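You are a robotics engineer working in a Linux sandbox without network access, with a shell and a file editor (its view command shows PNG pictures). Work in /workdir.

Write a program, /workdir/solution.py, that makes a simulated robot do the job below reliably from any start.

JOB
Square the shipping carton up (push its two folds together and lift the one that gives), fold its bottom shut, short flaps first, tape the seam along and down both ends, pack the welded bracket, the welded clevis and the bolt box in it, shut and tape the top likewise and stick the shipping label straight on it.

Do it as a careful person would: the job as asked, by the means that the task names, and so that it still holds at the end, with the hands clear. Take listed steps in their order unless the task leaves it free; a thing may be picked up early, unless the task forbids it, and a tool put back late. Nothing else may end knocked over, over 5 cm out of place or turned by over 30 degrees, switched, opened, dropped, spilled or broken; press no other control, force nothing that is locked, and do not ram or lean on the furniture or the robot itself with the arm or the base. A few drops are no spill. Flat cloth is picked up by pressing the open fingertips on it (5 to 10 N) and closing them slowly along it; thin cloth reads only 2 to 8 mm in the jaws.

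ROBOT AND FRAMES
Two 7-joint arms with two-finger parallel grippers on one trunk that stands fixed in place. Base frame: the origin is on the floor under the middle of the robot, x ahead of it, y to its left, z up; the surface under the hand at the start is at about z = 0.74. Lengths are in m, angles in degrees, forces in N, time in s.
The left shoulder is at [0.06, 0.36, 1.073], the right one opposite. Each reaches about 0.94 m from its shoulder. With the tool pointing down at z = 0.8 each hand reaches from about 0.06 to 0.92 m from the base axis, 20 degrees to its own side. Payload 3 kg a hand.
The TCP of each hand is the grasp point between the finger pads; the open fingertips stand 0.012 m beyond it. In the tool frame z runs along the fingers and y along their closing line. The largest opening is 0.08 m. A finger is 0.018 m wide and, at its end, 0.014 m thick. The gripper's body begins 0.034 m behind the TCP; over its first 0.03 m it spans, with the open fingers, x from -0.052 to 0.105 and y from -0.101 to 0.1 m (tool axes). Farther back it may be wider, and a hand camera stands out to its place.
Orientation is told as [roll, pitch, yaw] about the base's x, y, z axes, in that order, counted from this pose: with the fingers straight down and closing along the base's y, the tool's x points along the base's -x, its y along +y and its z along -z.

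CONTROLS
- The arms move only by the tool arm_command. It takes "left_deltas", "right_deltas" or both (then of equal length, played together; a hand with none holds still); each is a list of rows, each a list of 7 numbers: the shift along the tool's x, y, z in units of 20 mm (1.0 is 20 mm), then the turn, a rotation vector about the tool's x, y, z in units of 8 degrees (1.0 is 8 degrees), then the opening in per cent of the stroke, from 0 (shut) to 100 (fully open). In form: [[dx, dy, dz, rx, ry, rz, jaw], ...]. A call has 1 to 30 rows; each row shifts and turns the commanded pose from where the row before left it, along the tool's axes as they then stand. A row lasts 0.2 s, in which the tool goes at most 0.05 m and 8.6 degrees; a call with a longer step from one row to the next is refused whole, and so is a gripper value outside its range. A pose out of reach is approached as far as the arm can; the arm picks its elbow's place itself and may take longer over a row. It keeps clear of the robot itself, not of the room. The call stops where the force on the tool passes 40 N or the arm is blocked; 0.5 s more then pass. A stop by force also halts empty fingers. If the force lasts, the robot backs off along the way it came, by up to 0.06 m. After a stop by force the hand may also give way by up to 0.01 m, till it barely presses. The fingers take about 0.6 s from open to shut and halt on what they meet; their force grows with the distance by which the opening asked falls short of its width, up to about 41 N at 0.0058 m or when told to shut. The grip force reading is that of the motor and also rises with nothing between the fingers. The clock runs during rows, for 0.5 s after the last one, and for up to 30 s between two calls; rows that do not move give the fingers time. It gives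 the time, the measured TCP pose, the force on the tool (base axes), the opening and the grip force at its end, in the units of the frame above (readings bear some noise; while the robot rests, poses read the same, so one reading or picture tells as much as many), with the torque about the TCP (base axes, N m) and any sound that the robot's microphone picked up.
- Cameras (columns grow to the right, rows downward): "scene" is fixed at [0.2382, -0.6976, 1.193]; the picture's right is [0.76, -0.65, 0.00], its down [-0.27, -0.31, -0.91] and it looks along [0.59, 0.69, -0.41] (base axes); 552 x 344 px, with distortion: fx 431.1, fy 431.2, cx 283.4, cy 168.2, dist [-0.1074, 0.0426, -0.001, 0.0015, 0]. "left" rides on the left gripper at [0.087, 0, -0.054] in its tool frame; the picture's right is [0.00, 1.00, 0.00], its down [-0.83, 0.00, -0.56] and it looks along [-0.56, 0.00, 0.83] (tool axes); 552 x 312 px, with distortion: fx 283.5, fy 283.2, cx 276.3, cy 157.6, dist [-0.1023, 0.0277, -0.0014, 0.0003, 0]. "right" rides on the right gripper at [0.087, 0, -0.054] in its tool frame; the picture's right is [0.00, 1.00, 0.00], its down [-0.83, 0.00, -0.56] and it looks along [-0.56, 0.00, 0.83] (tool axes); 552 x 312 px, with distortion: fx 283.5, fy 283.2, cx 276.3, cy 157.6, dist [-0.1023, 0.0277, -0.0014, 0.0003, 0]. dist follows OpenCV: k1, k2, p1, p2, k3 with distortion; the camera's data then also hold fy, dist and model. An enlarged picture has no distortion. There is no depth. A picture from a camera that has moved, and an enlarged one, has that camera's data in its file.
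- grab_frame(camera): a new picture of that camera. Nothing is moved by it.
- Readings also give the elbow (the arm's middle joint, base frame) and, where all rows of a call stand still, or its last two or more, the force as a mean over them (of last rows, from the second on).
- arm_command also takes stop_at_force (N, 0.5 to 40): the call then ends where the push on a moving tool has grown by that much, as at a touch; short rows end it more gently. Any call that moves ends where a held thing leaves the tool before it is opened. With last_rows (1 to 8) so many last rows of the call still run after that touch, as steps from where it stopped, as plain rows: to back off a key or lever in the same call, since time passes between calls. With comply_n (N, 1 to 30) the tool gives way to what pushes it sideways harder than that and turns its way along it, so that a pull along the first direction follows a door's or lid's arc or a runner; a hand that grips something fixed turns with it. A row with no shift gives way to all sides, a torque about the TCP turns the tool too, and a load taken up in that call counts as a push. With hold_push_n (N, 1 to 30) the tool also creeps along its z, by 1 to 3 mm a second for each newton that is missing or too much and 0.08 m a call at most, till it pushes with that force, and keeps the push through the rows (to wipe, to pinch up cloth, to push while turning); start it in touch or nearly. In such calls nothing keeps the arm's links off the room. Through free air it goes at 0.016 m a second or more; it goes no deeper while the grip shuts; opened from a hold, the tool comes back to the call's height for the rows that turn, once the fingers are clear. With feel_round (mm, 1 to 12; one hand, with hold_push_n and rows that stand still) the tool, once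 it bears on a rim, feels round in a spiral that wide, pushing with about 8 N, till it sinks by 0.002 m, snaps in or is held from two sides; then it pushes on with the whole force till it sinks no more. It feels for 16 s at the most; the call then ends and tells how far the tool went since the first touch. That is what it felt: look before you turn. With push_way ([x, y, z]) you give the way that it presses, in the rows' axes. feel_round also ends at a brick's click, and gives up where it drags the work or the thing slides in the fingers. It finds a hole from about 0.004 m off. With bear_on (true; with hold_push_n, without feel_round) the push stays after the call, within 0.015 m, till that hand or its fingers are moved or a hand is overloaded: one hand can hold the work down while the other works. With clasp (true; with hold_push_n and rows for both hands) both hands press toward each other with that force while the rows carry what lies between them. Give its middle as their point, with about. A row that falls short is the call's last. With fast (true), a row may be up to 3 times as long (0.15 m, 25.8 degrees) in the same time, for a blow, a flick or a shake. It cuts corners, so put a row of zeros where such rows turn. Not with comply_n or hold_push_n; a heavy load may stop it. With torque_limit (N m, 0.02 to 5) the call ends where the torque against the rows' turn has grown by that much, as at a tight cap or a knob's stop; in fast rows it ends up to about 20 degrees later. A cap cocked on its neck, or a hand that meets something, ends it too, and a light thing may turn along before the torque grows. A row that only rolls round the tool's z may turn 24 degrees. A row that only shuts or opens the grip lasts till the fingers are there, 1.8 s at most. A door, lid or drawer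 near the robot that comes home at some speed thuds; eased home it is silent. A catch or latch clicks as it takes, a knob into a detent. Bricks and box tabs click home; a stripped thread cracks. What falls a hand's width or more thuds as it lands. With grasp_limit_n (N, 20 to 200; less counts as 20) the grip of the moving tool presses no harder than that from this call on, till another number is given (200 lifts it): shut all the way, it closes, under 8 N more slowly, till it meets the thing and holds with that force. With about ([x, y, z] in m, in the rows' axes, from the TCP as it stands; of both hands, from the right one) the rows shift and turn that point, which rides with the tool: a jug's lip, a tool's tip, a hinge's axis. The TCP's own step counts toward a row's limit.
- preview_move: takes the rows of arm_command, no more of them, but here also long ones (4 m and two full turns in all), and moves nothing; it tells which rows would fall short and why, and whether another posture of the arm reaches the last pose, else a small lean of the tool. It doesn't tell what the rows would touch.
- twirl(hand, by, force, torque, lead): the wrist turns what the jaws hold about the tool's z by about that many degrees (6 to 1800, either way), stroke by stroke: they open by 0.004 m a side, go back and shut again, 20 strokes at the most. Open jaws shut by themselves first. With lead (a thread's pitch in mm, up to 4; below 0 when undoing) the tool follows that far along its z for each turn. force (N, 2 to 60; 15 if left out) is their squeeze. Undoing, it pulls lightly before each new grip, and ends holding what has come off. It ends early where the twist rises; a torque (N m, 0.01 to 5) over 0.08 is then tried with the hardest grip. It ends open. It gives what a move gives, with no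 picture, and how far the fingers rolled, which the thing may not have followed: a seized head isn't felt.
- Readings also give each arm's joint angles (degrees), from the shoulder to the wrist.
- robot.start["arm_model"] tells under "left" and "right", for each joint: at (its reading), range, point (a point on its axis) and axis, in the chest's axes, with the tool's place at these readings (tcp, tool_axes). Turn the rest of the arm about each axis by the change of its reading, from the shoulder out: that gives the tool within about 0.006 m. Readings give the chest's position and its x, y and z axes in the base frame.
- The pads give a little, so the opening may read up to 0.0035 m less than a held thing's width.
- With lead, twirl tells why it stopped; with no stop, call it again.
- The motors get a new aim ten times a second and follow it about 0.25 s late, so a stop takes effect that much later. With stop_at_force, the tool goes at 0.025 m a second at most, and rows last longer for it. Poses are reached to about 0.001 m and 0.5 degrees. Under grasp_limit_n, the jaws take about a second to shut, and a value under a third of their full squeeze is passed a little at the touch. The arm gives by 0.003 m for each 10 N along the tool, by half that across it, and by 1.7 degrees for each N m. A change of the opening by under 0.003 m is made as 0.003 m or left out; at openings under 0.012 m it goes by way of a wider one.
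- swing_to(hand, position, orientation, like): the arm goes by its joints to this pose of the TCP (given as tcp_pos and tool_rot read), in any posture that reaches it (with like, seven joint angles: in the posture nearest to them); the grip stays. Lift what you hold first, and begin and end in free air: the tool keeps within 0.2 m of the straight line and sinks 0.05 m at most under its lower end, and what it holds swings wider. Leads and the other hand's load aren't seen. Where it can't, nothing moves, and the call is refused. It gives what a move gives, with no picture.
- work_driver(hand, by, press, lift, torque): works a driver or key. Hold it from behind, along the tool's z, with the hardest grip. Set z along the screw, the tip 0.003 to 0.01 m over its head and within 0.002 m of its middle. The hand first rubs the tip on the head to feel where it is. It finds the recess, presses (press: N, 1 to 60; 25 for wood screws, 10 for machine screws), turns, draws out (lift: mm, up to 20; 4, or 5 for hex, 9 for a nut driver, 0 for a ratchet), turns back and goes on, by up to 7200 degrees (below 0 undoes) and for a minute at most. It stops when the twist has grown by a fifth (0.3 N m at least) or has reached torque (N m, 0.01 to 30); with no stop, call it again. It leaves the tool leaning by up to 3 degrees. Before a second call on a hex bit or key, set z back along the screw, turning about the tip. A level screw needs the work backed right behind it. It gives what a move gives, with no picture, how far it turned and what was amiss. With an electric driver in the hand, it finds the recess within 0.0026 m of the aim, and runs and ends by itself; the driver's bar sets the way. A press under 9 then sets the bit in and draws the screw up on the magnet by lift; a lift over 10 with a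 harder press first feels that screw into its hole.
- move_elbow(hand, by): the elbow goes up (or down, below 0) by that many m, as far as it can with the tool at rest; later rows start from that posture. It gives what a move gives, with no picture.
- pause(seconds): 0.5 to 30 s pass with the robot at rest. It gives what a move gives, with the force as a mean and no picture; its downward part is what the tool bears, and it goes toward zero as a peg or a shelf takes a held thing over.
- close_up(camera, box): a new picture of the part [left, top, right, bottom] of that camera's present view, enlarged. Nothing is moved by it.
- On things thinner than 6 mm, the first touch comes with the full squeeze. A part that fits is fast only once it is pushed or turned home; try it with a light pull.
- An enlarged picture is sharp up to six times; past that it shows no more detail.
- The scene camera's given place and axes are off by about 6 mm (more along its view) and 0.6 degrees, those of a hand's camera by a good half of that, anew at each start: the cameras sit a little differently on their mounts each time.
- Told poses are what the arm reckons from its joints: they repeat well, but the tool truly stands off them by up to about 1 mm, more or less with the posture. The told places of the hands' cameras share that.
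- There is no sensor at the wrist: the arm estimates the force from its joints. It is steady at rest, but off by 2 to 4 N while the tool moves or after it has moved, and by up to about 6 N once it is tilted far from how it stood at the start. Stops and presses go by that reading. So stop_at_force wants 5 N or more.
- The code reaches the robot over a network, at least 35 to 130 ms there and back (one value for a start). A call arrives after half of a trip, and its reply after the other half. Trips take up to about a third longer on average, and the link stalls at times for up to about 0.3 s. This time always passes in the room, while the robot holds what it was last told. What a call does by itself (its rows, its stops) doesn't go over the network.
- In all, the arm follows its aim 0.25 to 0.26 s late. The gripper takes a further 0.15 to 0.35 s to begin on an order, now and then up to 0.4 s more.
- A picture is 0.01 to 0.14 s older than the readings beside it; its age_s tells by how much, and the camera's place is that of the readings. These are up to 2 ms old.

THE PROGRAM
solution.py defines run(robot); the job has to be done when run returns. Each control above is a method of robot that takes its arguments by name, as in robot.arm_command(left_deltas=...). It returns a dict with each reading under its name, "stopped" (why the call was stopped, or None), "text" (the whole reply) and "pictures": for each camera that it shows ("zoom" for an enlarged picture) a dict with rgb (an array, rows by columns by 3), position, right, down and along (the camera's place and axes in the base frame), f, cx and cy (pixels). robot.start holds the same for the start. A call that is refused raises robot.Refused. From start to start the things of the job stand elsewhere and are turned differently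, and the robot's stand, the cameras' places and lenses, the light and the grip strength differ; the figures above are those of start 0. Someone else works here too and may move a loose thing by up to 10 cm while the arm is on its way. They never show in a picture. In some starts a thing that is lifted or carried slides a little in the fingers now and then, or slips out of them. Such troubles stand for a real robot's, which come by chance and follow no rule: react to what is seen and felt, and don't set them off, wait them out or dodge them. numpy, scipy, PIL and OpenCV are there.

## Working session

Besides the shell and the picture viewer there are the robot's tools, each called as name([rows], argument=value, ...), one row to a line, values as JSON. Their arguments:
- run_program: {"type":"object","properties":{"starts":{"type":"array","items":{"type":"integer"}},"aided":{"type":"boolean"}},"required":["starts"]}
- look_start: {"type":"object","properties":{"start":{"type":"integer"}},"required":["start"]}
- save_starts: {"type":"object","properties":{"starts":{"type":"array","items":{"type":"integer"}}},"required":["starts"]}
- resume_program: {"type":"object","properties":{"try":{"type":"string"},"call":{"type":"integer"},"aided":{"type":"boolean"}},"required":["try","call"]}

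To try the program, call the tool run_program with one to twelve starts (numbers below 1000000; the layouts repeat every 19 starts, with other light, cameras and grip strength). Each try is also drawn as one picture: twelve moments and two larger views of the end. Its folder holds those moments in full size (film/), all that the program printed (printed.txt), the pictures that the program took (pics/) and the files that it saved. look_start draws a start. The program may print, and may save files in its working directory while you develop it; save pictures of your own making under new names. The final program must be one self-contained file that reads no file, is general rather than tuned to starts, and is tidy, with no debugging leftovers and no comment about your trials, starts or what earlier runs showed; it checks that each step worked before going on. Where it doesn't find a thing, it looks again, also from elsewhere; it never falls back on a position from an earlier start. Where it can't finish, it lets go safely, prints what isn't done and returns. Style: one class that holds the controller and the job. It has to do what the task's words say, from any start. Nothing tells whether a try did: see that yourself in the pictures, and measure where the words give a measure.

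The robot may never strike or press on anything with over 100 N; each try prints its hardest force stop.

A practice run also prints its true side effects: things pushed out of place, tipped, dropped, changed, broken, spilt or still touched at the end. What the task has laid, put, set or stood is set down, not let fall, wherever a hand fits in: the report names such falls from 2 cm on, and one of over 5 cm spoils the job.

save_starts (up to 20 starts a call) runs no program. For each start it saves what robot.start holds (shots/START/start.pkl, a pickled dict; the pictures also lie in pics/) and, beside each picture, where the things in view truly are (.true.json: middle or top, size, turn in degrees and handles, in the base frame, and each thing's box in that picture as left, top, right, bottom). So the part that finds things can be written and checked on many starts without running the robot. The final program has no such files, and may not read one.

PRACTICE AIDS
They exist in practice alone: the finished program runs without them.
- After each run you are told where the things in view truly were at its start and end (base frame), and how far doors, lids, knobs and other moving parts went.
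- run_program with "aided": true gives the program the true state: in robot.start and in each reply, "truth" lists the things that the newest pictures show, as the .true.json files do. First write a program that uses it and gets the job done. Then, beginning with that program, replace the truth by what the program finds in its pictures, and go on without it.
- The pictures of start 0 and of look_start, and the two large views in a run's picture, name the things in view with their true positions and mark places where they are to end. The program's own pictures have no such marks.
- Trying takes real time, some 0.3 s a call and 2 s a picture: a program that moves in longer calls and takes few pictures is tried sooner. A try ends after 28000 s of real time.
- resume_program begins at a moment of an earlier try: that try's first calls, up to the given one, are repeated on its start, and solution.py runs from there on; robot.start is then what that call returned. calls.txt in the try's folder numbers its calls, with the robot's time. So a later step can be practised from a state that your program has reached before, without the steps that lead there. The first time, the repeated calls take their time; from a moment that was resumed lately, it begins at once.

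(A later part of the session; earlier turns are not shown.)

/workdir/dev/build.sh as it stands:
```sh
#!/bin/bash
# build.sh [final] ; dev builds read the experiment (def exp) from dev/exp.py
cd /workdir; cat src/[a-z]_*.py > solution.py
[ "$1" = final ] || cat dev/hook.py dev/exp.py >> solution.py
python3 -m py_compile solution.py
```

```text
truly, at the end (base frame, m): shipping carton middle [0.666, -0.349, 0.792], turned 173.0 degrees; shipping label middle [0.671, -0.274, 0.845], turned -98.0 degrees; shipping carton front top flap middle [0.671, -0.311, 0.843], turned to 90.2 degrees (shut 90.0, open 0.0); shipping carton right top flap middle [0.6, -0.262, 0.839], turned to 89.9 degrees (shut 90.0, open 0.0); shipping carton right wall middle [0.562, -0.259, 0.792], turned to 87.5 degrees (shut 90.0, open 0.0); shipping carton back top flap middle [0.674, -0.234, 0.843], turned to 90.2 degrees (shut 90.0, open 0.0); shipping carton left top flap middle [0.746, -0.283, 0.839], turned to 89.9 degrees (shut 90.0, open 0.0); red tape gun middle [0.749, -0.601, 0.769], turned 10.0 degrees; shipping carton back wall middle [0.679, -0.196, 0.792], turned to 92.5 degrees (shut 90.0, open 0.0)
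truly, parts that move: shipping carton left bottom flap turns from 90 (shut) to 0 (open) degrees: 0 at the start, 0 to 118.1 on the way, 89.7 at the end; shipping carton front bottom flap turns from 90 (shut) to 0 (open) degrees: 0 at the start, -1.2 to 90.3 on the way, 90 at the end; shipping carton back bottom flap turns from 90 (shut) to 0 (open) degrees: 0 at the start, -1.1 to 90.3 on the way, 90 at the end; shipping carton right bottom flap turns from 90 (shut) to 0 (open) degrees: -0 at the start, -0 to 118.5 on the way, 89.7 at the end; shipping carton left wall turns from 90 (shut) to 0 (open) degrees: 2 at the start, 2 to 135 on the way, 87.5 at the end; shipping carton back wall turns from 90 (shut) to 0 (open) degrees: 178 at the start, 45 to 178 on the way, 92.5 at the end; shipping carton right wall turns from 90 (shut) to 0 (open) degrees: 2 at the start, 2 to 135 on the way, 87.5 at the end; shipping carton back top flap turns from 90 (shut) to 0 (open) degrees: 0 at the start, -141.4 to 90.3 on the way, 90.2 at the end

start 504: the program ran to its end; ended at 1036 s after 507 calls; force stops 0; side effects: none; picture: runs/121_start504/film.png
truly, at the start (base frame, m): shipping carton middle [0.767, -0.165, 0.742], turned -101.0 degrees; welded bracket middle [0.672, 0.054, 0.759], turned 148.0 degrees; shipping carton inside top [0.723, -0.156, 0.818], turned -101.0 degrees; welded clevis middle [0.577, 0.12, 0.759], turned -111.0 degrees; bolt box middle [0.811, 0.175, 0.756], turned 39.0 degrees; shipping label middle [0.82, 0.04, 0.815], turned -90.0 degrees; shipping carton back bottom flap middle [0.651, -0.295, 0.751], turned to 0.0 degrees (shut 90.0, open 0.0); shipping carton right bottom flap middle [0.648, -0.33,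 0.744], turned to -0.0 degrees (shut 90.0, open 0.0); shipping carton back wall middle [0.738, -0.312, 0.751], turned to 178.0 degrees (shut 90.0, open 0.0); shipping carton front bottom flap middle [0.68, -0.148, 0.742], turned to 0.0 degrees (shut 90.0, open 0.0); shipping carton left bottom flap middle [0.69, -0.114, 0.748], turned to 0.0 degrees (shut 90.0, open 0.0); shipping carton left wall middle [0.774, -0.13, 0.748], turned to 2.0 degrees (shut 90.0, open 0.0); shipping carton back top flap middle [0.825, -0.329, 0.751], turned to 0.0 degrees (shut 90.0, open 0.0); shipping carton front top flap middle [0.854, -0.182, 0.742], turned to 0.0 degrees (shut 90.0, open 0.0); label feeder middle [0.846, 0.04, 0.777], turned -90.0 degrees; shipping carton left top flap middle [0.857, -0.146, 0.748], turned to 0.0 degrees (shut 90.0, open 0.0)
truly, at the end (base frame, m): shipping carton middle [0.666, -0.335, 0.792], turned 172.0 degrees; shipping label middle [0.671, -0.26, 0.845], turned -99.0 degrees; shipping carton front top flap middle [0.672, -0.297, 0.843], turned to 90.2 degrees (shut 90.0, open 0.0); shipping carton right top flap middle [0.601, -0.246, 0.839], turned to 89.9 degrees (shut 90.0, open 0.0); shipping carton right wall middle [0.563, -0.242, 0.792], turned to 87.4 degrees (shut 90.0, open 0.0); shipping carton back top flap middle [0.676, -0.22, 0.843], turned to 90.2 degrees (shut 90.0, open 0.0); red tape gun middle [0.746, -0.556, 0.769], turned 9.0 degrees
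truly, parts that move: shipping carton back bottom flap turns from 90 (shut) to 0 (open) degrees: 0 at the start, -0.8 to 90.3 on the way, 90 at the end; shipping carton right bottom flap turns from 90 (shut) to 0 (open) degrees: -0 at the start, -0 to 119.1 on the way, 89.7 at the end; shipping carton back wall turns from 90 (shut) to 0 (open) degrees: 178 at the start, 45 to 178 on the way, 92.6 at the end; shipping carton front bottom flap turns from 90 (shut) to 0 (open) degrees: 0 at the start, -1.5 to 90.3 on the way, 90 at the end; shipping carton left bottom flap turns from 90 (shut) to 0 (open) degrees: 0 at the start, 0 to 118.3 on the way, 89.7 at the end; shipping carton left wall turns from 90 (shut) to 0 (open) degrees: 2 at the start, 2 to 135 on the way, 87.4 at the end; shipping carton back top flap turns from 90 (shut) to 0 (open) degrees: 0 at the start, -141.6 to 90.3 on the way, 90.2 at the end; shipping carton front top flap turns from 90 (shut) to 0 (open) degrees: 0 at the start, -143.1 to 90.3 on the way, 90.2 at the end

start 505: the program ran to its end; ended at 824 s after 378 calls; force stops 0; side effects: none; picture: runs/121_start505/film.png
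truly, at the start (base frame, m): shipping carton middle [0.738, -0.197, 0.742], turned -110.0 degrees; welded bracket middle [0.693, 0.002, 0.759], turned -113.0 degrees; shipping carton inside top [0.697, -0.182, 0.818], turned -110.0 degrees; welded clevis middle [0.763, 0.276, 0.759], turned 50.0 degrees; bolt box middle [0.689, 0.154, 0.756], turned -27.0 degrees; shipping label middle [0.851, 0.047, 0.815], turned -93.0 degrees; shipping carton back bottom flap middle [0.604, -0.308, 0.751], turned to 0.0 degrees (shut 90.0, open 0.0); shipping carton right bottom flap middle [0.595, -0.342, 0.744], turned to -0.0 degrees (shut 90.0, open 0.0); shipping carton front bottom flap middle [0.655, -0.167, 0.742], turned to 0.0 degrees (shut 90.0, open 0.0); shipping carton back wall middle [0.687, -0.338, 0.751], turned to 178.0 degrees (shut 90.0, open 0.0); shipping carton left bottom flap middle [0.671, -0.135, 0.748], turned to 0.0 degrees (shut 90.0, open 0.0); shipping carton left wall middle [0.75, -0.164, 0.748], turned to 2.0 degrees (shut 90.0, open 0.0); label feeder middle [0.877, 0.046, 0.777], turned -93.0 degrees; shipping carton back top flap middle [0.77, -0.369, 0.751], turned to 0.0 degrees (shut 90.0, open 0.0); shipping carton front top flap middle [0.822, -0.228, 0.742], turned to 0.0 degrees (shut 90.0, open 0.0); shipping carton left top flap middle [0.83, -0.194, 0.748], turned to 0.0 degrees (shut 90.0, open 0.0)
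truly, at the end (base frame, m): shipping carton middle [0.668, -0.335, 0.792], turned 173.0 degrees; shipping label middle [0.675, -0.259, 0.845], turned -97.0 degrees; shipping carton front top flap middle [0.672, -0.297, 0.843], turned to 90.2 degrees (shut 90.0, open 0.0); shipping carton right top flap middle [0.601, -0.248, 0.839], turned to 89.9 degrees (shut 90.0, open 0.0); shipping carton right wall middle [0.563, -0.245, 0.792], turned to 87.4 degrees (shut 90.0, open 0.0); shipping carton back top flap middle [0.675, -0.22, 0.843], turned to 90.2 degrees (shut 90.0, open 0.0); red tape gun middle [0.758, -0.571, 0.769], turned 12.0 degrees
truly, parts that move: shipping carton back bottom flap turns from 90 (shut) to 0 (open) degrees: 0 at the start, -1.7 to 90.3 on the way, 90 at the end; shipping carton right bottom flap turns from 90 (shut) to 0 (open) degrees: -0 at the start, -0 to 117.9 on the way, 89.7 at the end; shipping carton front bottom flap turns from 90 (shut) to 0 (open) degrees: 0 at the start, -1.5 to 90.3 on the way, 90 at the end; shipping carton back wall turns from 90 (shut) to 0 (open) degrees: 178 at the start, 45 to 178 on the way, 92.6 at the end; shipping carton left bottom flap turns from 90 (shut) to 0 (open) degrees: 0 at the start, 0 to 114.3 on the way, 89.7 at the end; shipping carton left wall turns from 90 (shut) to 0 (open) degrees: 2 at the start, 2 to 135 on the way, 87.4 at the end; shipping carton back top flap turns from 90 (shut) to 0 (open) degrees: 0 at the start, -143.2 to 90.3 on the way, 90.2 at the end; shipping carton front top flap turns from 90 (shut) to 0 (open) degrees: 0 at the start, -142.4 to 90.3 on the way, 90.2 at the end

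start 506: the program ran to its end; ended at 852 s after 395 calls; force stops 0; side effects: none; picture: runs/121_start506/film.png
truly, at the start (base frame, m): shipping carton middle [0.78, -0.225, 0.742], turned -90.0 degrees; welded bracket middle [0.704, -0.079, 0.759], turned -180.0 degrees; shipping carton inside top [0.735, -0.225, 0.818], turned -90.0 degrees; welded clevis middle [0.716, 0.167, 0.759], turned 44.0 degrees; bolt box middle [0.774, 0.029, 0.756], turned -138.0 degrees; shipping label middle [0.87, -0.01, 0.815], turned -90.0 degrees; shipping carton front bottom flap middle [0.691, -0.225, 0.742], turned to 0.0 degrees (shut 90.0, open 0.0); shipping carton back bottom flap middle [0.691, -0.375, 0.751], turned to 0.0 degrees (shut 90.0, open 0.0); shipping carton left bottom flap middle [0.695, -0.19, 0.748], turned to 0.0 degrees (shut 90.0, open 0.0); shipping carton right bottom flap middle [0.695, -0.41, 0.744], turned to -0.0 degrees (shut 90.0, open 0.0); shipping carton back wall middle [0.78, -0.375, 0.751], turned to 178.0 degrees (shut 90.0, open 0.0); shipping carton left wall middle [0.78, -0.19, 0.748], turned to 2.0 degrees (shut 90.0, open 0.0); shipping carton right wall middle [0.78, -0.41, 0.744], turned to 2.0 degrees (shut 90.0, open 0.0); label feeder middle [0.896, -0.01, 0.777], turned -90.0 degrees
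truly, at the end (base frame, m): shipping carton middle [0.666, -0.347, 0.792], turned 172.0 degrees; shipping label middle [0.67, -0.272, 0.845], turned -98.0 degrees; shipping carton front top flap middle [0.672, -0.31, 0.843], turned to 90.2 degrees (shut 90.0, open 0.0); shipping carton right top flap middle [0.601, -0.259, 0.839], turned to 89.9 degrees (shut 90.0, open 0.0); shipping carton right wall middle [0.563, -0.255, 0.792], turned to 87.4 degrees (shut 90.0, open 0.0); shipping carton back top flap middle [0.676, -0.232, 0.843], turned to 90.2 degrees (shut 90.0, open 0.0); shipping carton left top flap middle [0.747, -0.283, 0.839], turned to 89.9 degrees (shut 90.0, open 0.0)
truly, parts that move: shipping carton front bottom flap turns from 90 (shut) to 0 (open) degrees: 0 at the start, -1.5 to 90.3 on the way, 90 at the end; shipping carton back bottom flap turns from 90 (shut) to 0 (open) degrees: 0 at the start, -1.5 to 90.3 on the way, 90 at the end; shipping carton left bottom flap turns from 90 (shut) to 0 (open) degrees: 0 at the start, 0 to 114.4 on the way, 89.7 at the end; shipping carton right bottom flap turns from 90 (shut) to 0 (open) degrees: -0 at the start, -0 to 119.6 on the way, 89.7 at the end; shipping carton back wall turns from 90 (shut) to 0 (open) degrees: 178 at the start, 45 to 178 on the way, 92.6 at the end; shipping carton left wall turns from 90 (shut) to 0 (open) degrees: 2 at the start, 2 to 135 on the way, 87.4 at the end; shipping carton right wall turns from 90 (shut) to 0 (open) degrees: 2 at the start, 2 to 135 on the way, 87.4 at the end; shipping carton back top flap turns from 90 (shut) to 0 (open) degrees: 0 at the start, -143.4 to 90.3 on the way, 90.2 at the end

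start 507: the program ran to its end; ended at 240 s after 125 calls; force stops 0; side effects: none; picture: runs/121_start507/film.png
truly, at the start (base frame, m): shipping carton middle [0.713, -0.2, 0.742], turned -62.0 degrees; welded bracket middle [0.622, 0.031, 0.759], turned -163.0 degrees; shipping carton inside top [0.674, -0.221, 0.818], turned -62.0 degrees; welded clevis middle [0.607, 0.265, 0.759], turned 123.0 degrees; bolt box middle [0.594, 0.161, 0.756], turned 81.0 degrees; shipping label middle [0.778, 0.054, 0.815], turned -60.0 degrees; shipping carton left bottom flap middle [0.621, -0.21, 0.748], turned to 0.0 degrees (shut 90.0, open 0.0); shipping carton front bottom flap middle [0.635, -0.242, 0.742], turned to 0.0 degrees (shut 90.0, open 0.0); shipping carton left wall middle [0.696, -0.169, 0.748], turned to 2.0 degrees (shut 90.0, open 0.0); shipping carton back bottom flap middle [0.705, -0.374, 0.751], turned to 0.0 degrees (shut 90.0, open 0.0); shipping carton back wall middle [0.784, -0.332, 0.751], turned to 178.0 degrees (shut 90.0, open 0.0); shipping carton right bottom flap middle [0.726, -0.404, 0.744], turned to -0.0 degrees (shut 90.0, open 0.0); shipping carton left top flap middle [0.771, -0.129, 0.748], turned to 0.0 degrees (shut 90.0, open 0.0); shipping carton front top flap middle [0.791, -0.158, 0.742], turned to 0.0 degrees (shut 90.0, open 0.0); shipping carton back top flap middle [0.862, -0.29, 0.751], turned to 0.0 degrees (shut 90.0, open 0.0); label feeder middle [0.8, 0.067, 0.777], turned -60.0 degrees
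truly, at the end (base frame, m): shipping carton middle [0.6, -0.178, 0.742], turned -85.0 degrees; welded bracket middle [0.676, 0.349, 0.759], turned -160.0 degrees; welded clevis middle [0.607, 0.265, 0.759], turned 123.0 degrees; bolt box middle [0.594, 0.161, 0.756], turned 81.0 degrees; shipping label middle [0.778, 0.054, 0.815], turned -60.0 degrees; shipping carton right bottom flap middle [0.527, -0.31, 0.817], turned to -0.0 degrees (shut 90.0, open 0.0); shipping carton back bottom flap middle [0.514, -0.211, 0.893], turned to 0.0 degrees (shut 90.0, open 0.0); shipping carton right wall middle [0.612, -0.302, 0.817], turned to 80.5 degrees (shut 90.0, open 0.0); shipping carton back wall middle [0.602, -0.202, 0.893], turned to 99.5 degrees (shut 90.0, open 0.0); shipping carton right top flap middle [0.696, -0.293, 0.817], turned to -0.0 degrees (shut 90.0, open 0.0); shipping carton back top flap middle [0.691, -0.194, 0.893], turned to 0.0 degrees (shut 90.0, open 0.0); red tape gun middle [0.749, -0.529, 0.769], turned 6.0 degrees
truly, parts that move: shipping carton left bottom flap turns from 90 (shut) to 0 (open) degrees: 0 at the start, 0 to 0 on the way, 0 at the end; shipping carton front bottom flap turns from 90 (shut) to 0 (open) degrees: 0 at the start, 0 to 0.1 on the way, 0.1 at the end; shipping carton left wall turns from 90 (shut) to 0 (open) degrees: 2 at the start, 2 to 135 on the way, 80.5 at the end; shipping carton back bottom flap turns from 90 (shut) to 0 (open) degrees: 0 at the start, 0 to 0 on the way, 0 at the end; shipping carton back wall turns from 90 (shut) to 0 (open) degrees: 178 at the start, 45 to 178 on the way, 99.5 at the end; shipping carton right bottom flap turns from 90 (shut) to 0 (open) degrees: -0 at the start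, -0 to -0 on the way, -0 at the end; shipping carton left top flap turns from 90 (shut) to 0 (open) degrees: 0 at the start, 0 to 0 on the way, 0 at the end; shipping carton front top flap turns from 90 (shut) to 0 (open) degrees: 0 at the start, 0 to 0.1 on the way, 0.1 at the end
Stopped, since a pose is out of reach. Not done: square the carton up, fold the bottom shut, tape the bottom, turn the carton over, pack the parts, fold the top shut, tape the top, stick the label on

start 508: the program ran to its end; ended at 830 s after 395 calls; force stops 0; side effects: welded bracket was let fall 2 cm into its place; picture: runs/121_start508/film.png
truly, at the start (base frame, m): shipping carton middle [0.73, -0.175, 0.742], turned -90.0 degrees; welded bracket middle [0.719, 0.241, 0.759], turned 88.0 degrees; shipping carton inside top [0.685, -0.175, 0.818], turned -90.0 degrees; welded clevis middle [0.661, 0.15, 0.759], turned 22.0 degrees; bolt box middle [0.608, 0.006, 0.756], turned 144.0 degrees; shipping label middle [0.82, 0.04, 0.815], turned -90.0 degrees; shipping carton back bottom flap middle [0.641, -0.325, 0.751], turned to 0.0 degrees (shut 90.0, open 0.0); shipping carton front bottom flap middle [0.641, -0.175, 0.742], turned to 0.0 degrees (shut 90.0, open 0.0); shipping carton left bottom flap middle [0.645, -0.14, 0.748], turned to 0.0 degrees (shut 90.0, open 0.0); shipping carton right bottom flap middle [0.645, -0.36, 0.744], turned to -0.0 degrees (shut 90.0, open 0.0); shipping carton back wall middle [0.73, -0.325, 0.751], turned to 178.0 degrees (shut 90.0, open 0.0); shipping carton left wall middle [0.73, -0.14, 0.748], turned to 2.0 degrees (shut 90.0, open 0.0); shipping carton right wall middle [0.73, -0.36, 0.744], turned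 to 2.0 degrees (shut 90.0, open 0.0); shipping carton back top flap middle [0.819, -0.325, 0.751], turned to 0.0 degrees (shut 90.0, open 0.0); shipping carton front top flap middle [0.819, -0.175, 0.742], turned to 0.0 degrees (shut 90.0, open 0.0); shipping carton left top flap middle [0.815, -0.14, 0.748], turned to 0.0 degrees (shut 90.0, open 0.0)
truly, at the end (base frame, m): shipping carton middle [0.666, -0.333, 0.792], turned 172.0 degrees; shipping label middle [0.67, -0.258, 0.845], turned -98.0 degrees; shipping carton front top flap middle [0.671, -0.295, 0.843], turned to 90.2 degrees (shut 90.0, open 0.0); shipping carton right top flap middle [0.6, -0.245, 0.839], turned to 89.9 degrees (shut 90.0, open 0.0); shipping carton right wall middle [0.562, -0.241, 0.792], turned to 87.4 degrees (shut 90.0, open 0.0); shipping carton back top flap middle [0.675, -0.218, 0.843], turned to 90.2 degrees (shut 90.0, open 0.0); red tape gun middle [0.747, -0.554, 0.769], turned 10.0 degrees; shipping carton front bottom flap middle [0.671, -0.295, 0.742], turned to 90.0 degrees (shut 90.0, open 0.0)
truly, parts that move: shipping carton back bottom flap turns from 90 (shut) to 0 (open) degrees: 0 at the start, -1.6 to 90.3 on the way, 90 at the end; shipping carton front bottom flap turns from 90 (shut) to 0 (open) degrees: 0 at the start, -1.3 to 90.3 on the way, 90 at the end; shipping carton left bottom flap turns from 90 (shut) to 0 (open) degrees: 0 at the start, 0 to 110.6 on the way, 89.7 at the end; shipping carton right bottom flap turns from 90 (shut) to 0 (open) degrees: -0 at the start, -0 to 119.7 on the way, 89.7 at the end; shipping carton back wall turns from 90 (shut) to 0 (open) degrees: 178 at the start, 45 to 178 on the way, 92.6 at the end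; shipping carton left wall turns from 90 (shut) to 0 (open) degrees: 2 at the start, 2 to 135 on the way, 87.4 at the end; shipping carton right wall turns from 90 (shut) to 0 (open) degrees: 2 at the start, 2 to 135 on the way, 87.4 at the end; shipping carton back top flap turns from 90 (shut) to 0 (open) degrees: 0 at the start, -142.8 to 90.3 on the way, 90.2 at the end

start 509: the program ran to its end; ended at 844 s after 401 calls; force stops 0; side effects: none; picture: runs/121_start509/film.png
truly, at the start (base frame, m): shipping carton middle [0.694, -0.212, 0.742], turned -58.0 degrees; welded bracket middle [0.615, 0.07, 0.759], turned 7.0 degrees; shipping carton inside top [0.657, -0.236, 0.818], turned -58.0 degrees; welded clevis middle [0.659, -0.015, 0.759], turned -131.0 degrees; bolt box middle [0.833, 0.2, 0.756], turned 26.0 degrees; shipping label middle [0.793, 0.022, 0.815], turned -75.0 degrees; shipping carton left bottom flap middle [0.604, -0.228, 0.748], turned to 0.0 degrees (shut 90.0, open 0.0); shipping carton front bottom flap middle [0.619, -0.26, 0.742], turned to 0.0 degrees (shut 90.0, open 0.0); shipping carton left wall middle [0.675, -0.183, 0.748], turned to 2.0 degrees (shut 90.0, open 0.0); shipping carton back bottom flap middle [0.699, -0.387, 0.751], turned to 0.0 degrees (shut 90.0, open 0.0); shipping carton right bottom flap middle [0.721, -0.414, 0.744], turned to -0.0 degrees (shut 90.0, open 0.0); shipping carton back wall middle [0.774, -0.339, 0.751], turned to 178.0 degrees (shut 90.0, open 0.0); shipping carton left top flap middle [0.747, -0.137, 0.748], turned to 0.0 degrees (shut 90.0, open 0.0); shipping carton front top flap middle [0.769, -0.165, 0.742], turned to 0.0 degrees (shut 90.0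, open 0.0); shipping carton back top flap middle [0.849, -0.292, 0.751], turned to 0.0 degrees (shut 90.0, open 0.0); label feeder middle [0.818, 0.029, 0.777], turned -75.0 degrees
truly, at the end (base frame, m): shipping carton middle [0.667, -0.349, 0.792], turned 172.0 degrees; shipping label middle [0.673, -0.274, 0.845], turned -98.0 degrees; shipping carton front top flap middle [0.673, -0.312, 0.843], turned to 90.2 degrees (shut 90.0, open 0.0); shipping carton right top flap middle [0.602, -0.261, 0.839], turned to 89.9 degrees (shut 90.0, open 0.0); shipping carton right wall middle [0.564, -0.257, 0.792], turned to 87.4 degrees (shut 90.0, open 0.0); shipping carton back top flap middle [0.677, -0.234, 0.843], turned to 90.2 degrees (shut 90.0, open 0.0); shipping carton front bottom flap middle [0.673, -0.312, 0.742], turned to 90.0 degrees (shut 90.0, open 0.0); red tape gun middle [0.763, -0.646, 0.769], turned 31.0 degrees; shipping carton back wall middle [0.682, -0.196, 0.792], turned to 92.6 degrees (shut 90.0, open 0.0)
truly, parts that move: shipping carton left bottom flap turns from 90 (shut) to 0 (open) degrees: 0 at the start, 0 to 113.4 on the way, 89.7 at the end; shipping carton front bottom flap turns from 90 (shut) to 0 (open) degrees: 0 at the start, -1.1 to 90.3 on the way, 90 at the end; shipping carton left wall turns from 90 (shut) to 0 (open) degrees: 2 at the start, 2 to 135 on the way, 87.4 at the end; shipping carton back bottom flap turns from 90 (shut) to 0 (open) degrees: 0 at the start, -0.9 to 90.3 on the way, 90 at the end; shipping carton right bottom flap turns from 90 (shut) to 0 (open) degrees: -0 at the start, -0 to 119.3 on the way, 89.7 at the end; shipping carton back wall turns from 90 (shut) to 0 (open) degrees: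 178 at the start, 45 to 178 on the way, 92.6 at the end; shipping carton left top flap turns from 90 (shut) to 0 (open) degrees: 0 at the start, 0 to 117.8 on the way, 89.9 at the end; shipping carton front top flap turns from 90 (shut) to 0 (open) degrees: 0 at the start, -143.1 to 90.3 on the way, 90.2 at the end

start 510: the program ran to its end; ended at 1078 s after 533 calls; force stops 1, the hardest at 40 N; side effects: none; picture: runs/121_start510/film.png
truly, at the start (base frame, m): shipping carton middle [0.73, -0.225, 0.742], turned -90.0 degrees; welded bracket middle [0.73, 0.077, 0.759], turned 176.0 degrees; shipping carton inside top [0.685, -0.225, 0.818], turned -90.0 degrees; welded clevis middle [0.765, 0.165, 0.759], turned 121.0 degrees; bolt box middle [0.585, 0.034, 0.756], turned 146.0 degrees; shipping label middle [0.82, -0.01, 0.815], turned -90.0 degrees; shipping carton back bottom flap middle [0.641, -0.375, 0.751], turned to 0.0 degrees (shut 90.0, open 0.0); shipping carton right bottom flap middle [0.645, -0.41, 0.744], turned to -0.0 degrees (shut 90.0, open 0.0); shipping carton back wall middle [0.73, -0.375, 0.751], turned to 178.0 degrees (shut 90.0, open 0.0); shipping carton front bottom flap middle [0.641, -0.225, 0.742], turned to 0.0 degrees (shut 90.0, open 0.0); shipping carton right wall middle [0.73, -0.41, 0.744], turned to 2.0 degrees (shut 90.0, open 0.0); shipping carton left bottom flap middle [0.645, -0.19, 0.748], turned to 0.0 degrees (shut 90.0, open 0.0); shipping carton left wall middle [0.73, -0.19, 0.748], turned to 2.0 degrees (shut 90.0, open 0.0); shipping carton back top flap middle [0.819, -0.375, 0.751], turned to 0.0 degrees (shut 90.0, open 0.0); shipping carton right top flap middle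 [0.815, -0.41, 0.744], turned to -0.0 degrees (shut 90.0, open 0.0); red tape gun middle [0.744, -0.606, 0.769], turned 10.0 degrees
truly, at the end (base frame, m): shipping carton middle [0.664, -0.348, 0.792], turned 172.0 degrees; shipping label middle [0.674, -0.275, 0.845], turned -99.0 degrees; shipping carton front top flap middle [0.669, -0.311, 0.843], turned to 90.2 degrees (shut 90.0, open 0.0); shipping carton right top flap middle [0.599, -0.26, 0.839], turned to 89.9 degrees (shut 90.0, open 0.0); shipping carton right wall middle [0.561, -0.256, 0.792], turned to 87.4 degrees (shut 90.0, open 0.0); shipping carton back top flap middle [0.674, -0.233, 0.843], turned to 90.2 degrees (shut 90.0, open 0.0); shipping carton left top flap middle [0.745, -0.284, 0.839], turned to 89.9 degrees (shut 90.0, open 0.0); red tape gun middle [0.751, -0.605, 0.769], turned 10.0 degrees; shipping carton left wall middle [0.783, -0.288, 0.792], turned to 87.4 degrees (shut 90.0, open 0.0); shipping carton back wall middle [0.68, -0.196, 0.792], turned to 92.6 degrees (shut 90.0, open 0.0)
truly, parts that move: shipping carton back bottom flap turns from 90 (shut) to 0 (open) degrees: 0 at the start, -1.5 to 90.3 on the way, 90 at the end; shipping carton right bottom flap turns from 90 (shut) to 0 (open) degrees: -0 at the start, -0 to 117.9 on the way, 89.7 at the end; shipping carton back wall turns from 90 (shut) to 0 (open) degrees: 178 at the start, 45 to 178 on the way, 92.6 at the end; shipping carton front bottom flap turns from 90 (shut) to 0 (open) degrees: 0 at the start, -1.5 to 90.3 on the way, 90 at the end; shipping carton right wall turns from 90 (shut) to 0 (open) degrees: 2 at the start, 2 to 135 on the way, 87.4 at the end; shipping carton left bottom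 flap turns from 90 (shut) to 0 (open) degrees: 0 at the start, 0 to 114.2 on the way, 89.7 at the end; shipping carton left wall turns from 90 (shut) to 0 (open) degrees: 2 at the start, 2 to 135 on the way, 87.4 at the end; shipping carton back top flap turns from 90 (shut) to 0 (open) degrees: 0 at the start, -141.2 to 90.3 on the way, 90.2 at the end

start 511: the program ran to its end; ended at 1119 s after 541 calls; force stops 0; side effects: none; picture: runs/121_start511/film.png
truly, at the start (base frame, m): shipping carton middle [0.669, -0.227, 0.742], turned -54.0 degrees; welded bracket middle [0.828, 0.159, 0.759], turned 144.0 degrees; shipping carton inside top [0.633, -0.254, 0.818], turned -54.0 degrees; welded clevis middle [0.702, 0.04, 0.759], turned 2.0 degrees; bolt box middle [0.612, -0.038, 0.756], turned 110.0 degrees; shipping label middle [0.87, -0.042, 0.815], turned -87.0 degrees; shipping carton left bottom flap middle [0.58, -0.249, 0.748], turned to 0.0 degrees (shut 90.0, open 0.0); shipping carton front bottom flap middle [0.597, -0.279, 0.742], turned to 0.0 degrees (shut 90.0, open 0.0); shipping carton left wall middle [0.648, -0.199, 0.748], turned to 2.0 degrees (shut 90.0, open 0.0); shipping carton back bottom flap middle [0.685, -0.401, 0.751], turned to 0.0 degrees (shut 90.0, open 0.0); shipping carton back wall middle [0.757, -0.349, 0.751], turned to 178.0 degrees (shut 90.0, open 0.0); shipping carton right bottom flap middle [0.708, -0.427, 0.744], turned to -0.0 degrees (shut 90.0, open 0.0); shipping carton left top flap middle [0.717, -0.149, 0.748], turned to 0.0 degrees (shut 90.0, open 0.0); shipping carton front top flap middle [0.741, -0.175, 0.742], turned to 0.0 degrees (shut 90.0, open 0.0); shipping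 carton right wall middle [0.777, -0.378, 0.744], turned to 2.0 degrees (shut 90.0, open 0.0); shipping carton back top flap middle [0.829, -0.297, 0.751], turned to 0.0 degrees (shut 90.0, open 0.0)
truly, at the end (base frame, m): shipping carton middle [0.664, -0.348, 0.792], turned 171.0 degrees; shipping label middle [0.672, -0.273, 0.845], turned -99.0 degrees; shipping carton front top flap middle [0.67, -0.311, 0.843], turned to 90.2 degrees (shut 90.0, open 0.0); shipping carton right top flap middle [0.6, -0.259, 0.839], turned to 89.9 degrees (shut 90.0, open 0.0); shipping carton right wall middle [0.562, -0.255, 0.792], turned to 87.4 degrees (shut 90.0, open 0.0); shipping carton back top flap middle [0.675, -0.233, 0.843], turned to 90.2 degrees (shut 90.0, open 0.0); shipping carton left top flap middle [0.745, -0.285, 0.839], turned to 89.9 degrees (shut 90.0, open 0.0); red tape gun middle [0.741, -0.635, 0.769], turned 25.0 degrees; shipping carton left wall middle [0.783, -0.289, 0.792], turned to 87.4 degrees (shut 90.0, open 0.0)
truly, parts that move: shipping carton left bottom flap turns from 90 (shut) to 0 (open) degrees: 0 at the start, 0 to 116.2 on the way, 89.7 at the end; shipping carton front bottom flap turns from 90 (shut) to 0 (open) degrees: 0 at the start, -1.8 to 90.3 on the way, 90 at the end; shipping carton left wall turns from 90 (shut) to 0 (open) degrees: 2 at the start, 2 to 135 on the way, 87.4 at the end; shipping carton back bottom flap turns from 90 (shut) to 0 (open) degrees: 0 at the start, -2.1 to 90.3 on the way, 90 at the end; shipping carton back wall turns from 90 (shut) to 0 (open) degrees: 178 at the start, 45 to 178 on the way, 92.6 at the end; shipping carton right bottom flap turns from 90 (shut) to 0 (open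) degrees: -0 at the start, -0 to 117.5 on the way, 89.7 at the end; shipping carton left top flap turns from 90 (shut) to 0 (open) degrees: 0 at the start, 0 to 118.2 on the way, 89.9 at the end; shipping carton front top flap turns from 90 (shut) to 0 (open) degrees: 0 at the start, -141.9 to 90.3 on the way, 90.2 at the end
```

```bash
cd /workdir; cut -c1-200 runs/121_start507/calls.txt | tail -70; for s in 500 501 502 503 504 505 506 507 508 509 510 511; do echo $s $(cat runs/121_start$s/printed.txt) $(grep -c pause runs/121_start$s/calls.txt); done
```

```text
56 103.7 s arm_command
57 105.9 s arm_command
58 107.3 s arm_command
59 108.7 s arm_command
60 110.1 s arm_command
61 111.5 s arm_command
62 112.9 s arm_command
63 115.1 s arm_command
64 116.5 s arm_command
65 118.5 s arm_command
66 120.8 s arm_command
67 121.0 s grab_frame
68 121.1 s grab_frame
69 124.9 s arm_command
70 125.9 s arm_command
71 127.3 s pause
72 128.5 s arm_command
73 129.7 s arm_command
74 130.8 s arm_command
75 132.6 s arm_command
76 133.8 s arm_command
77 135.8 s arm_command
78 140.1 s arm_command
79 145.1 s swing_to
80 149.3 s arm_command
81 151.3 s swing_to
82 155.1 s arm_command
83 155.2 s grab_frame
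84 155.4 s grab_frame
85 160.1 s arm_command
86 161.4 s arm_command
87 162.8 s pause
88 163.8 s arm_command
89 164.8 s arm_command
90 165.9 s arm_command
91 167.7 s arm_command
92 168.9 s arm_command
93 170.9 s arm_command
94 175.0 s arm_command
95 179.7 s swing_to
96 183.9 s arm_command
97 185.9 s swing_to
98 189.8 s arm_command
99 189.9 s grab_frame
100 190.1 s grab_frame
101 194.3 s arm_command
102 195.4 s arm_command
103 196.8 s pause
104 198.0 s arm_command
105 199.2 s arm_command
106 200.4 s arm_command
107 202.3 s arm_command
108 203.3 s arm_command
109 205.3 s arm_command
110 209.5 s arm_command
111 214.1 s swing_to
112 218.3 s arm_command
113 220.2 s swing_to
114 224.1 s arm_command
115 224.2 s grab_frame
116 224.3 s grab_frame
117 226.3 s pause
118 227.3 s arm_command
119 228.9 s arm_command
120 229.9 s arm_command
121 230.7 s arm_command
122 231.7 s arm_command
123 232.5 s arm_command
124 236.0 s arm_command
125 240.0 s arm_command
500 2
501 3
502 0
503 0
504 2
505 0
506 0
507 Stopped, since a pose is out of reach. Not done: square the carton up, fold the bottom shut, tape the bottom, turn the carton over, pack the parts, fold the top shut, tape the top, stick the label on 4
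508 0
509 0
510 4
511 3
```

View /workdir/runs/121_start507/film.png

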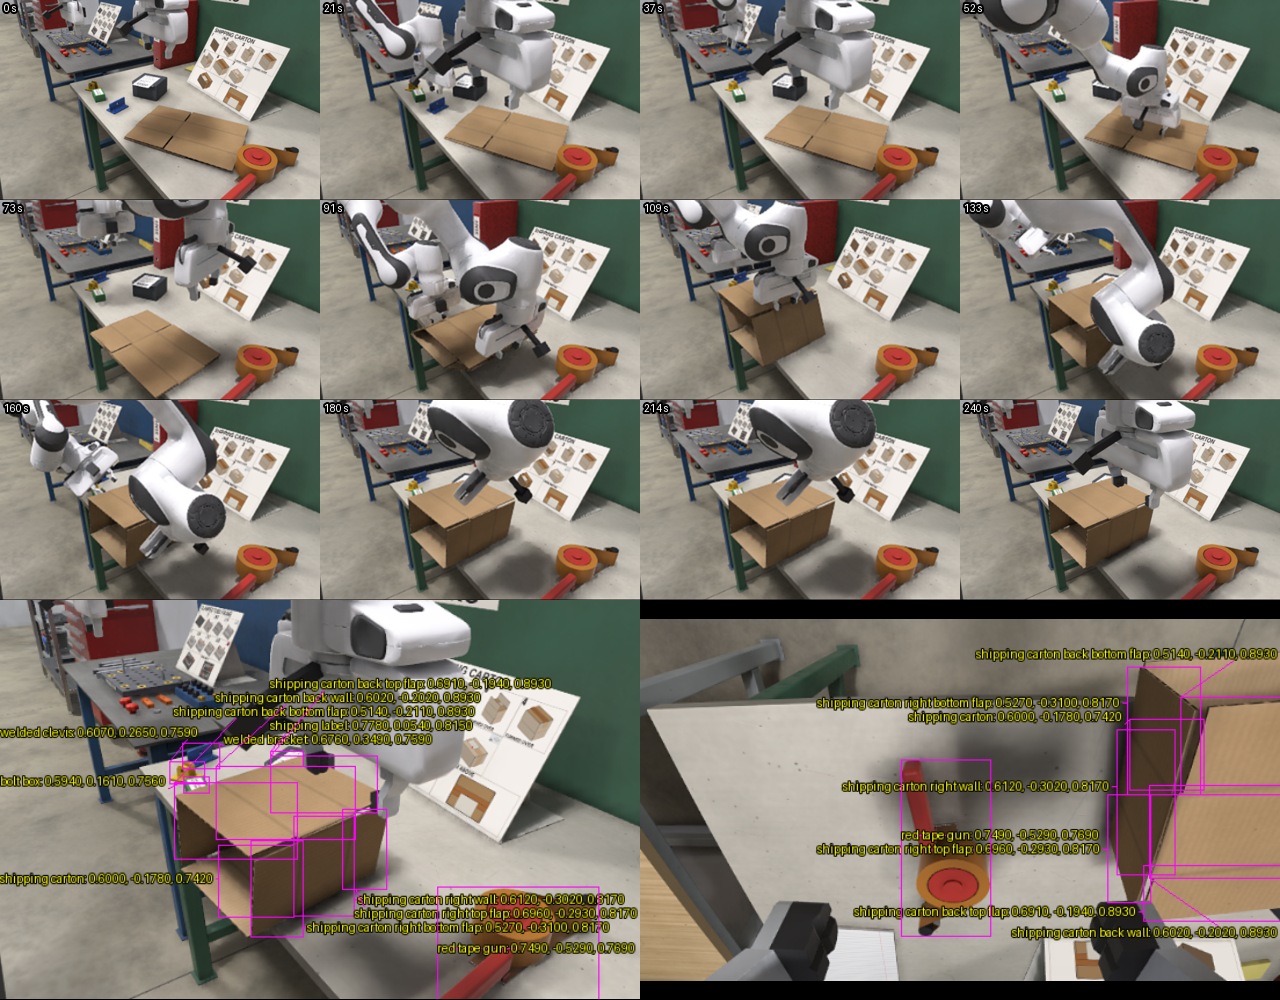

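```bash
cd /workdir; cat dev/cfg.sh; cat dev/hook.py; cat dev/exp.py; cat out/cfg.json | head -30; ls runs/121_start507 runs/121_start507/pics | head -60
```

```text
#!/bin/bash
# cfg.sh first last [rundir] : writes cfg, builds, prints the call to resume from
cd /workdir
if [ -n "$3" ]; then d=$(ls -d runs/$3* | head -1); echo "{\"first\":$1,\"last\":$2,\"state\":\"/workdir/$d/state$1.pkl\"}" > out/cfg.json; python3 -c "import pickle;print('$d call',pickle.load(open('$d/state$1.pkl','rb'))['n'])"; else echo "{\"first\":$1,\"last\":$2}" > out/cfg.json; fi
dev/build.sh


# ======== development hook (not part of the final program)
import pickle, sys, json, os, traceback, time
np.set_printoptions(precision=4, suppress=True, linewidth=200)
LOG = open('log.txt', 'w')
def log(*a): print(*a, file=LOG, flush=True)
def f1(v, n=1, k=1): return ','.join(f'{x*k:.{n}f}' for x in v)
class Proxy:
    def __init__(s, robot, n=0):
        s.r = robot; s.start = robot.start; s.Refused = robot.Refused; s.n = n; s.truth = {}; s.shots = []; s.job = None
    def __getattr__(s, name):
        def call(**k):
            st = [f.name for f in traceback.extract_stack()[:-1] if f.name not in ('_run_module_as_main', '_run_code', 'run', 'move', 'go', 'go_both', 'shift', '<module>', '<listcomp>', '<dictcomp>', '<lambda>', 'wrapped', 'attempt', 'exp')]
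            try: r = getattr(s.r, name)(**k)
            except s.Refused as e: log('REFUSED', name, e); raise
            s.n += 1
            if name == 'grab_frame':
                s.truth = {t['name']: t for t in r.get('truth', [])}
                s.shots.append((s.n, k['camera'], {a: b for a, b in s.job.state.items() if a not in ('pictures', 'text', 'arm_model', 'truth')}, r['pictures'][k['camera']], s.truth, st[-3:]))
                log(f"#{s.n} pic{len(s.shots)-1} {k['camera']}")
            else:
                notes = [l[:170] for l in r['text'].split('\n') if not l.startswith(('left_', 'right_', 'time_s', 'chest', 'left joints', 'right joints', 'stops so far')) and l.strip()]
                out = f"#{s.n} {r['time_s']:.0f} {'/'.join(st[-2:])}"
                for h in SIGN:
                    if h + '_deltas' in k or k.get('hand') == h:
                        out += f" {h[0].upper()} {f1(r[h+'_tcp_pos'],0,1e3)} F{f1(r[h+'_force'],0)} w{r[h+'_width']*1e3:.1f}{'g%.0f' % r[h+'_gripper_force'] if r[h+'_gripper_force'] > 5 else ''} q{f1(r[h+'_joint angles'],0)}"
                log(out, *(['!!', *notes] if notes else []))
            return r
        return call
    def save(s):
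        sh = [(n, c, st, {**p, 'rgb': cv2.imencode('.png', p['rgb'])[1]}, t, w) for n, c, st, p, t, w in s.shots]
        pickle.dump({'shots': sh, 'grey': s.job.grey, 'mount': s.job.mount}, open('shots.pkl', 'wb'))
NAMES = {'bracket': 'welded bracket', 'clevis': 'welded clevis', 'bolt box': 'bolt box', 'feeder': 'label feeder', 'gun': 'red tape gun', 'label': 'shipping label'}
def run(robot):
    cfg = json.load(open('/workdir/out/cfg.json'))
    saved = pickle.load(open(cfg['state'], 'rb')) if cfg.get('state') else None
    px = Proxy(robot, saved['n'] if saved else 0); job = Packer(px); px.job = job
    if saved: job.__dict__.update(saved["vars"]); job.tipped = job.tipped or {}
    try: exp(job, px, cfg)
    except Exception: log(traceback.format_exc()); print(traceback.format_exc().strip().split("\n")[-1][:100])
    finally: px.save()
def exp(j, px, cfg):
    def watch(name):
        f = getattr(j, name)
        def wrapped(*a, **k):
            r = f(*a, **k)
            show = lambda v: None if v is None else np.round(v, 4)
            if name in ('find_lying', 'find_standing'):
                log('  >>', name, a, show(j.places['carton']), show(r) if name == 'find_standing' else '', 'match %.2f' % j.last_match)
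                t = px.truth.get('shipping carton')
                if t: log('     truth', t['centre'], t['yaw'], t.get('tilt'), {k[16:].replace(' flap', ''): v['now'] for k, v in px.truth.items() if 'now' in v and 'carton' in k})
            elif name == 'search': j.last_match = r[1]
            elif name in ('taped', 'packed'): log('  >>', name, a, r)
            elif name == 'spot':
                t = px.truth.get(NAMES[a[1]]); log('  >> spot', a[1], show(r), 'match %.2f' % j.last_match, 'truth', t and (t['centre'], t['yaw'], t.get('tilt')))
            return r
        setattr(j, name, wrapped)
    for name in ('find_lying', 'find_standing', 'search', 'spot', 'taped', 'packed'): watch(name)
    lg = j.let_go
    def let_go(): log('  !! LET GO', traceback.format_exc()[-400:]); lg()
    j.let_go = let_go
    def T(tag, *names, cam='scene', pic=False, at=None, size=.3):
        r = px.r.grab_frame(camera=cam); px.n += 1; tr = {t['name']: t for t in r.get('truth', [])}; t = tr.get('shipping carton')
        log('  T', tag, t and (t['centre'], t['yaw'], t.get('tilt')), {k[16:].replace(' flap', ''): v['now'] for k, v in tr.items() if 'now' in v and any(n in k for n in names)}, [(k, v['centre'], v.get('yaw'), v.get('tilt')) for k, v in tr.items() if 'now' not in v and 'centre' in v and any(n in k for n in names)], 'L', j.state['left_force'], 'R', j.state['right_force'])
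        p = r['pictures'][cam]
        if at is not None:
            v = np.column_stack([p['right'], p['down'], p['along']]).T @ (at - p['position']); x = v[:2] / v[2]; x = x * (1 - .1 * x @ x); u, w = p['f'] * x[0] + p['cx'], p['f'] * x[1] + p['cy']; hw = p['f'] * size / v[2] / 2; H = p['rgb'].shape[0]; hh = hw * H / 552
            p = px.r.close_up(camera=cam, box=[int(max(0, u - hw)), int(max(0, w - hh)), int(min(552, u + hw)), int(min(H, w + hh))])['pictures']['zoom']; px.n += 1
        if pic or at is not None: cv2.imwrite(f'v_{tag}.png', p['rgb'][..., ::-1])
    j.T = T
    if cfg.get('drop'):
        real = j.draw_tape
        def dropping():
            j.draw_tape = real
            rng = np.random.default_rng(int(abs(px.start['left_tcp_pos'][1] + px.start['right_tcp_pos'][2]) * 1e5) + cfg['drop'])
            route = j.gun_route() + [j.gun_pose(0.14, -0.046, 5)]
            k = rng.uniform(*cfg.get('range', (6.5, 9.9))); i = int(k); t = k - i
            mid = (route[i][0] * (1 - t) + route[i + 1][0] * t, route[i][1])
            log('  DROP at', round(k, 2))
            j.go('right', *route[:i + 1], mid)
            j.go('right', mid, mid, jaw=100)
            j.places['gun'], j.carried = np.array([*j.pose('right')[0][:2], j.places['gun'][2]]), None
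            j.go('right', mid, mid, mid, mid)
            raise RuntimeError('dropped on purpose')
        j.draw_tape = dropping
        rep = j.repeat
        j.repeat = lambda a, d, tries=4: rep(a, d, 3 if tries == 6 else tries)
    if cfg.get('code'):
        j.aim = {s: j.pose(s) if np.linalg.norm(j.pose(s)[0] - j.aim[s][0]) > .012 else j.aim[s] for s in SIGN}
        exec(open(cfg['code']).read(), {**globals(), 'j': j, 'self': j, 'px': px, 'T': T}); return
    steps = j.steps()
    for i in range(cfg.get('first', 0), cfg.get('last', 99) + 1):
        if i >= len(steps): break
        pickle.dump({'n': px.n, 'vars': {k: v for k, v in j.__dict__.items() if k not in ('robot', 'state') and not callable(v)}}, open(f'state{i}.pkl', 'wb'))
        log(f'==== step {i} {steps[i][0]} after call {px.n}', {k: np.round(v, 3).tolist() for k, v in j.places.items()}, j.front_edge, j.left_edge)
        steps[i][1]()
    pickle.dump({'n': px.n, 'vars': {k: v for k, v in j.__dict__.items() if k not in ('robot', 'state') and not callable(v)}}, open(f'state{i+1}.pkl', 'wb'))
    log('==== end after call', px.n)
    j.rest('left', 'right')
{"code":"/workdir/out/code.py"}
runs/121_start507:
calls.txt
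film
film.png
pics
printed.txt
solution.py

runs/121_start507/pics:
000_left.json
000_left.png
000_right.json
000_right.png
000_scene.json
000_scene.png
002_left.json
002_left.png
003_right.json
003_right.png
006_left.json
006_left.png
007_right.json
007_right.png
011_left.json
011_left.png
026_left.json
026_left.png
028_left.json
028_left.png
029_right.json
029_right.png
040_left.json
040_left.png
041_right.json
041_right.png
043_left.json
043_left.png
044_right.json
044_right.png
047_left.json
047_left.png
048_right.json
048_right.png
085_left.json
085_left.png
086_right.json
086_right.png
105_left.json
105_left.png
106_right.json
106_right.png
125_left.json
125_left.png
126_right.json
126_right.png
143_left.json
143_left.png
144_right.json
144_right.png
```

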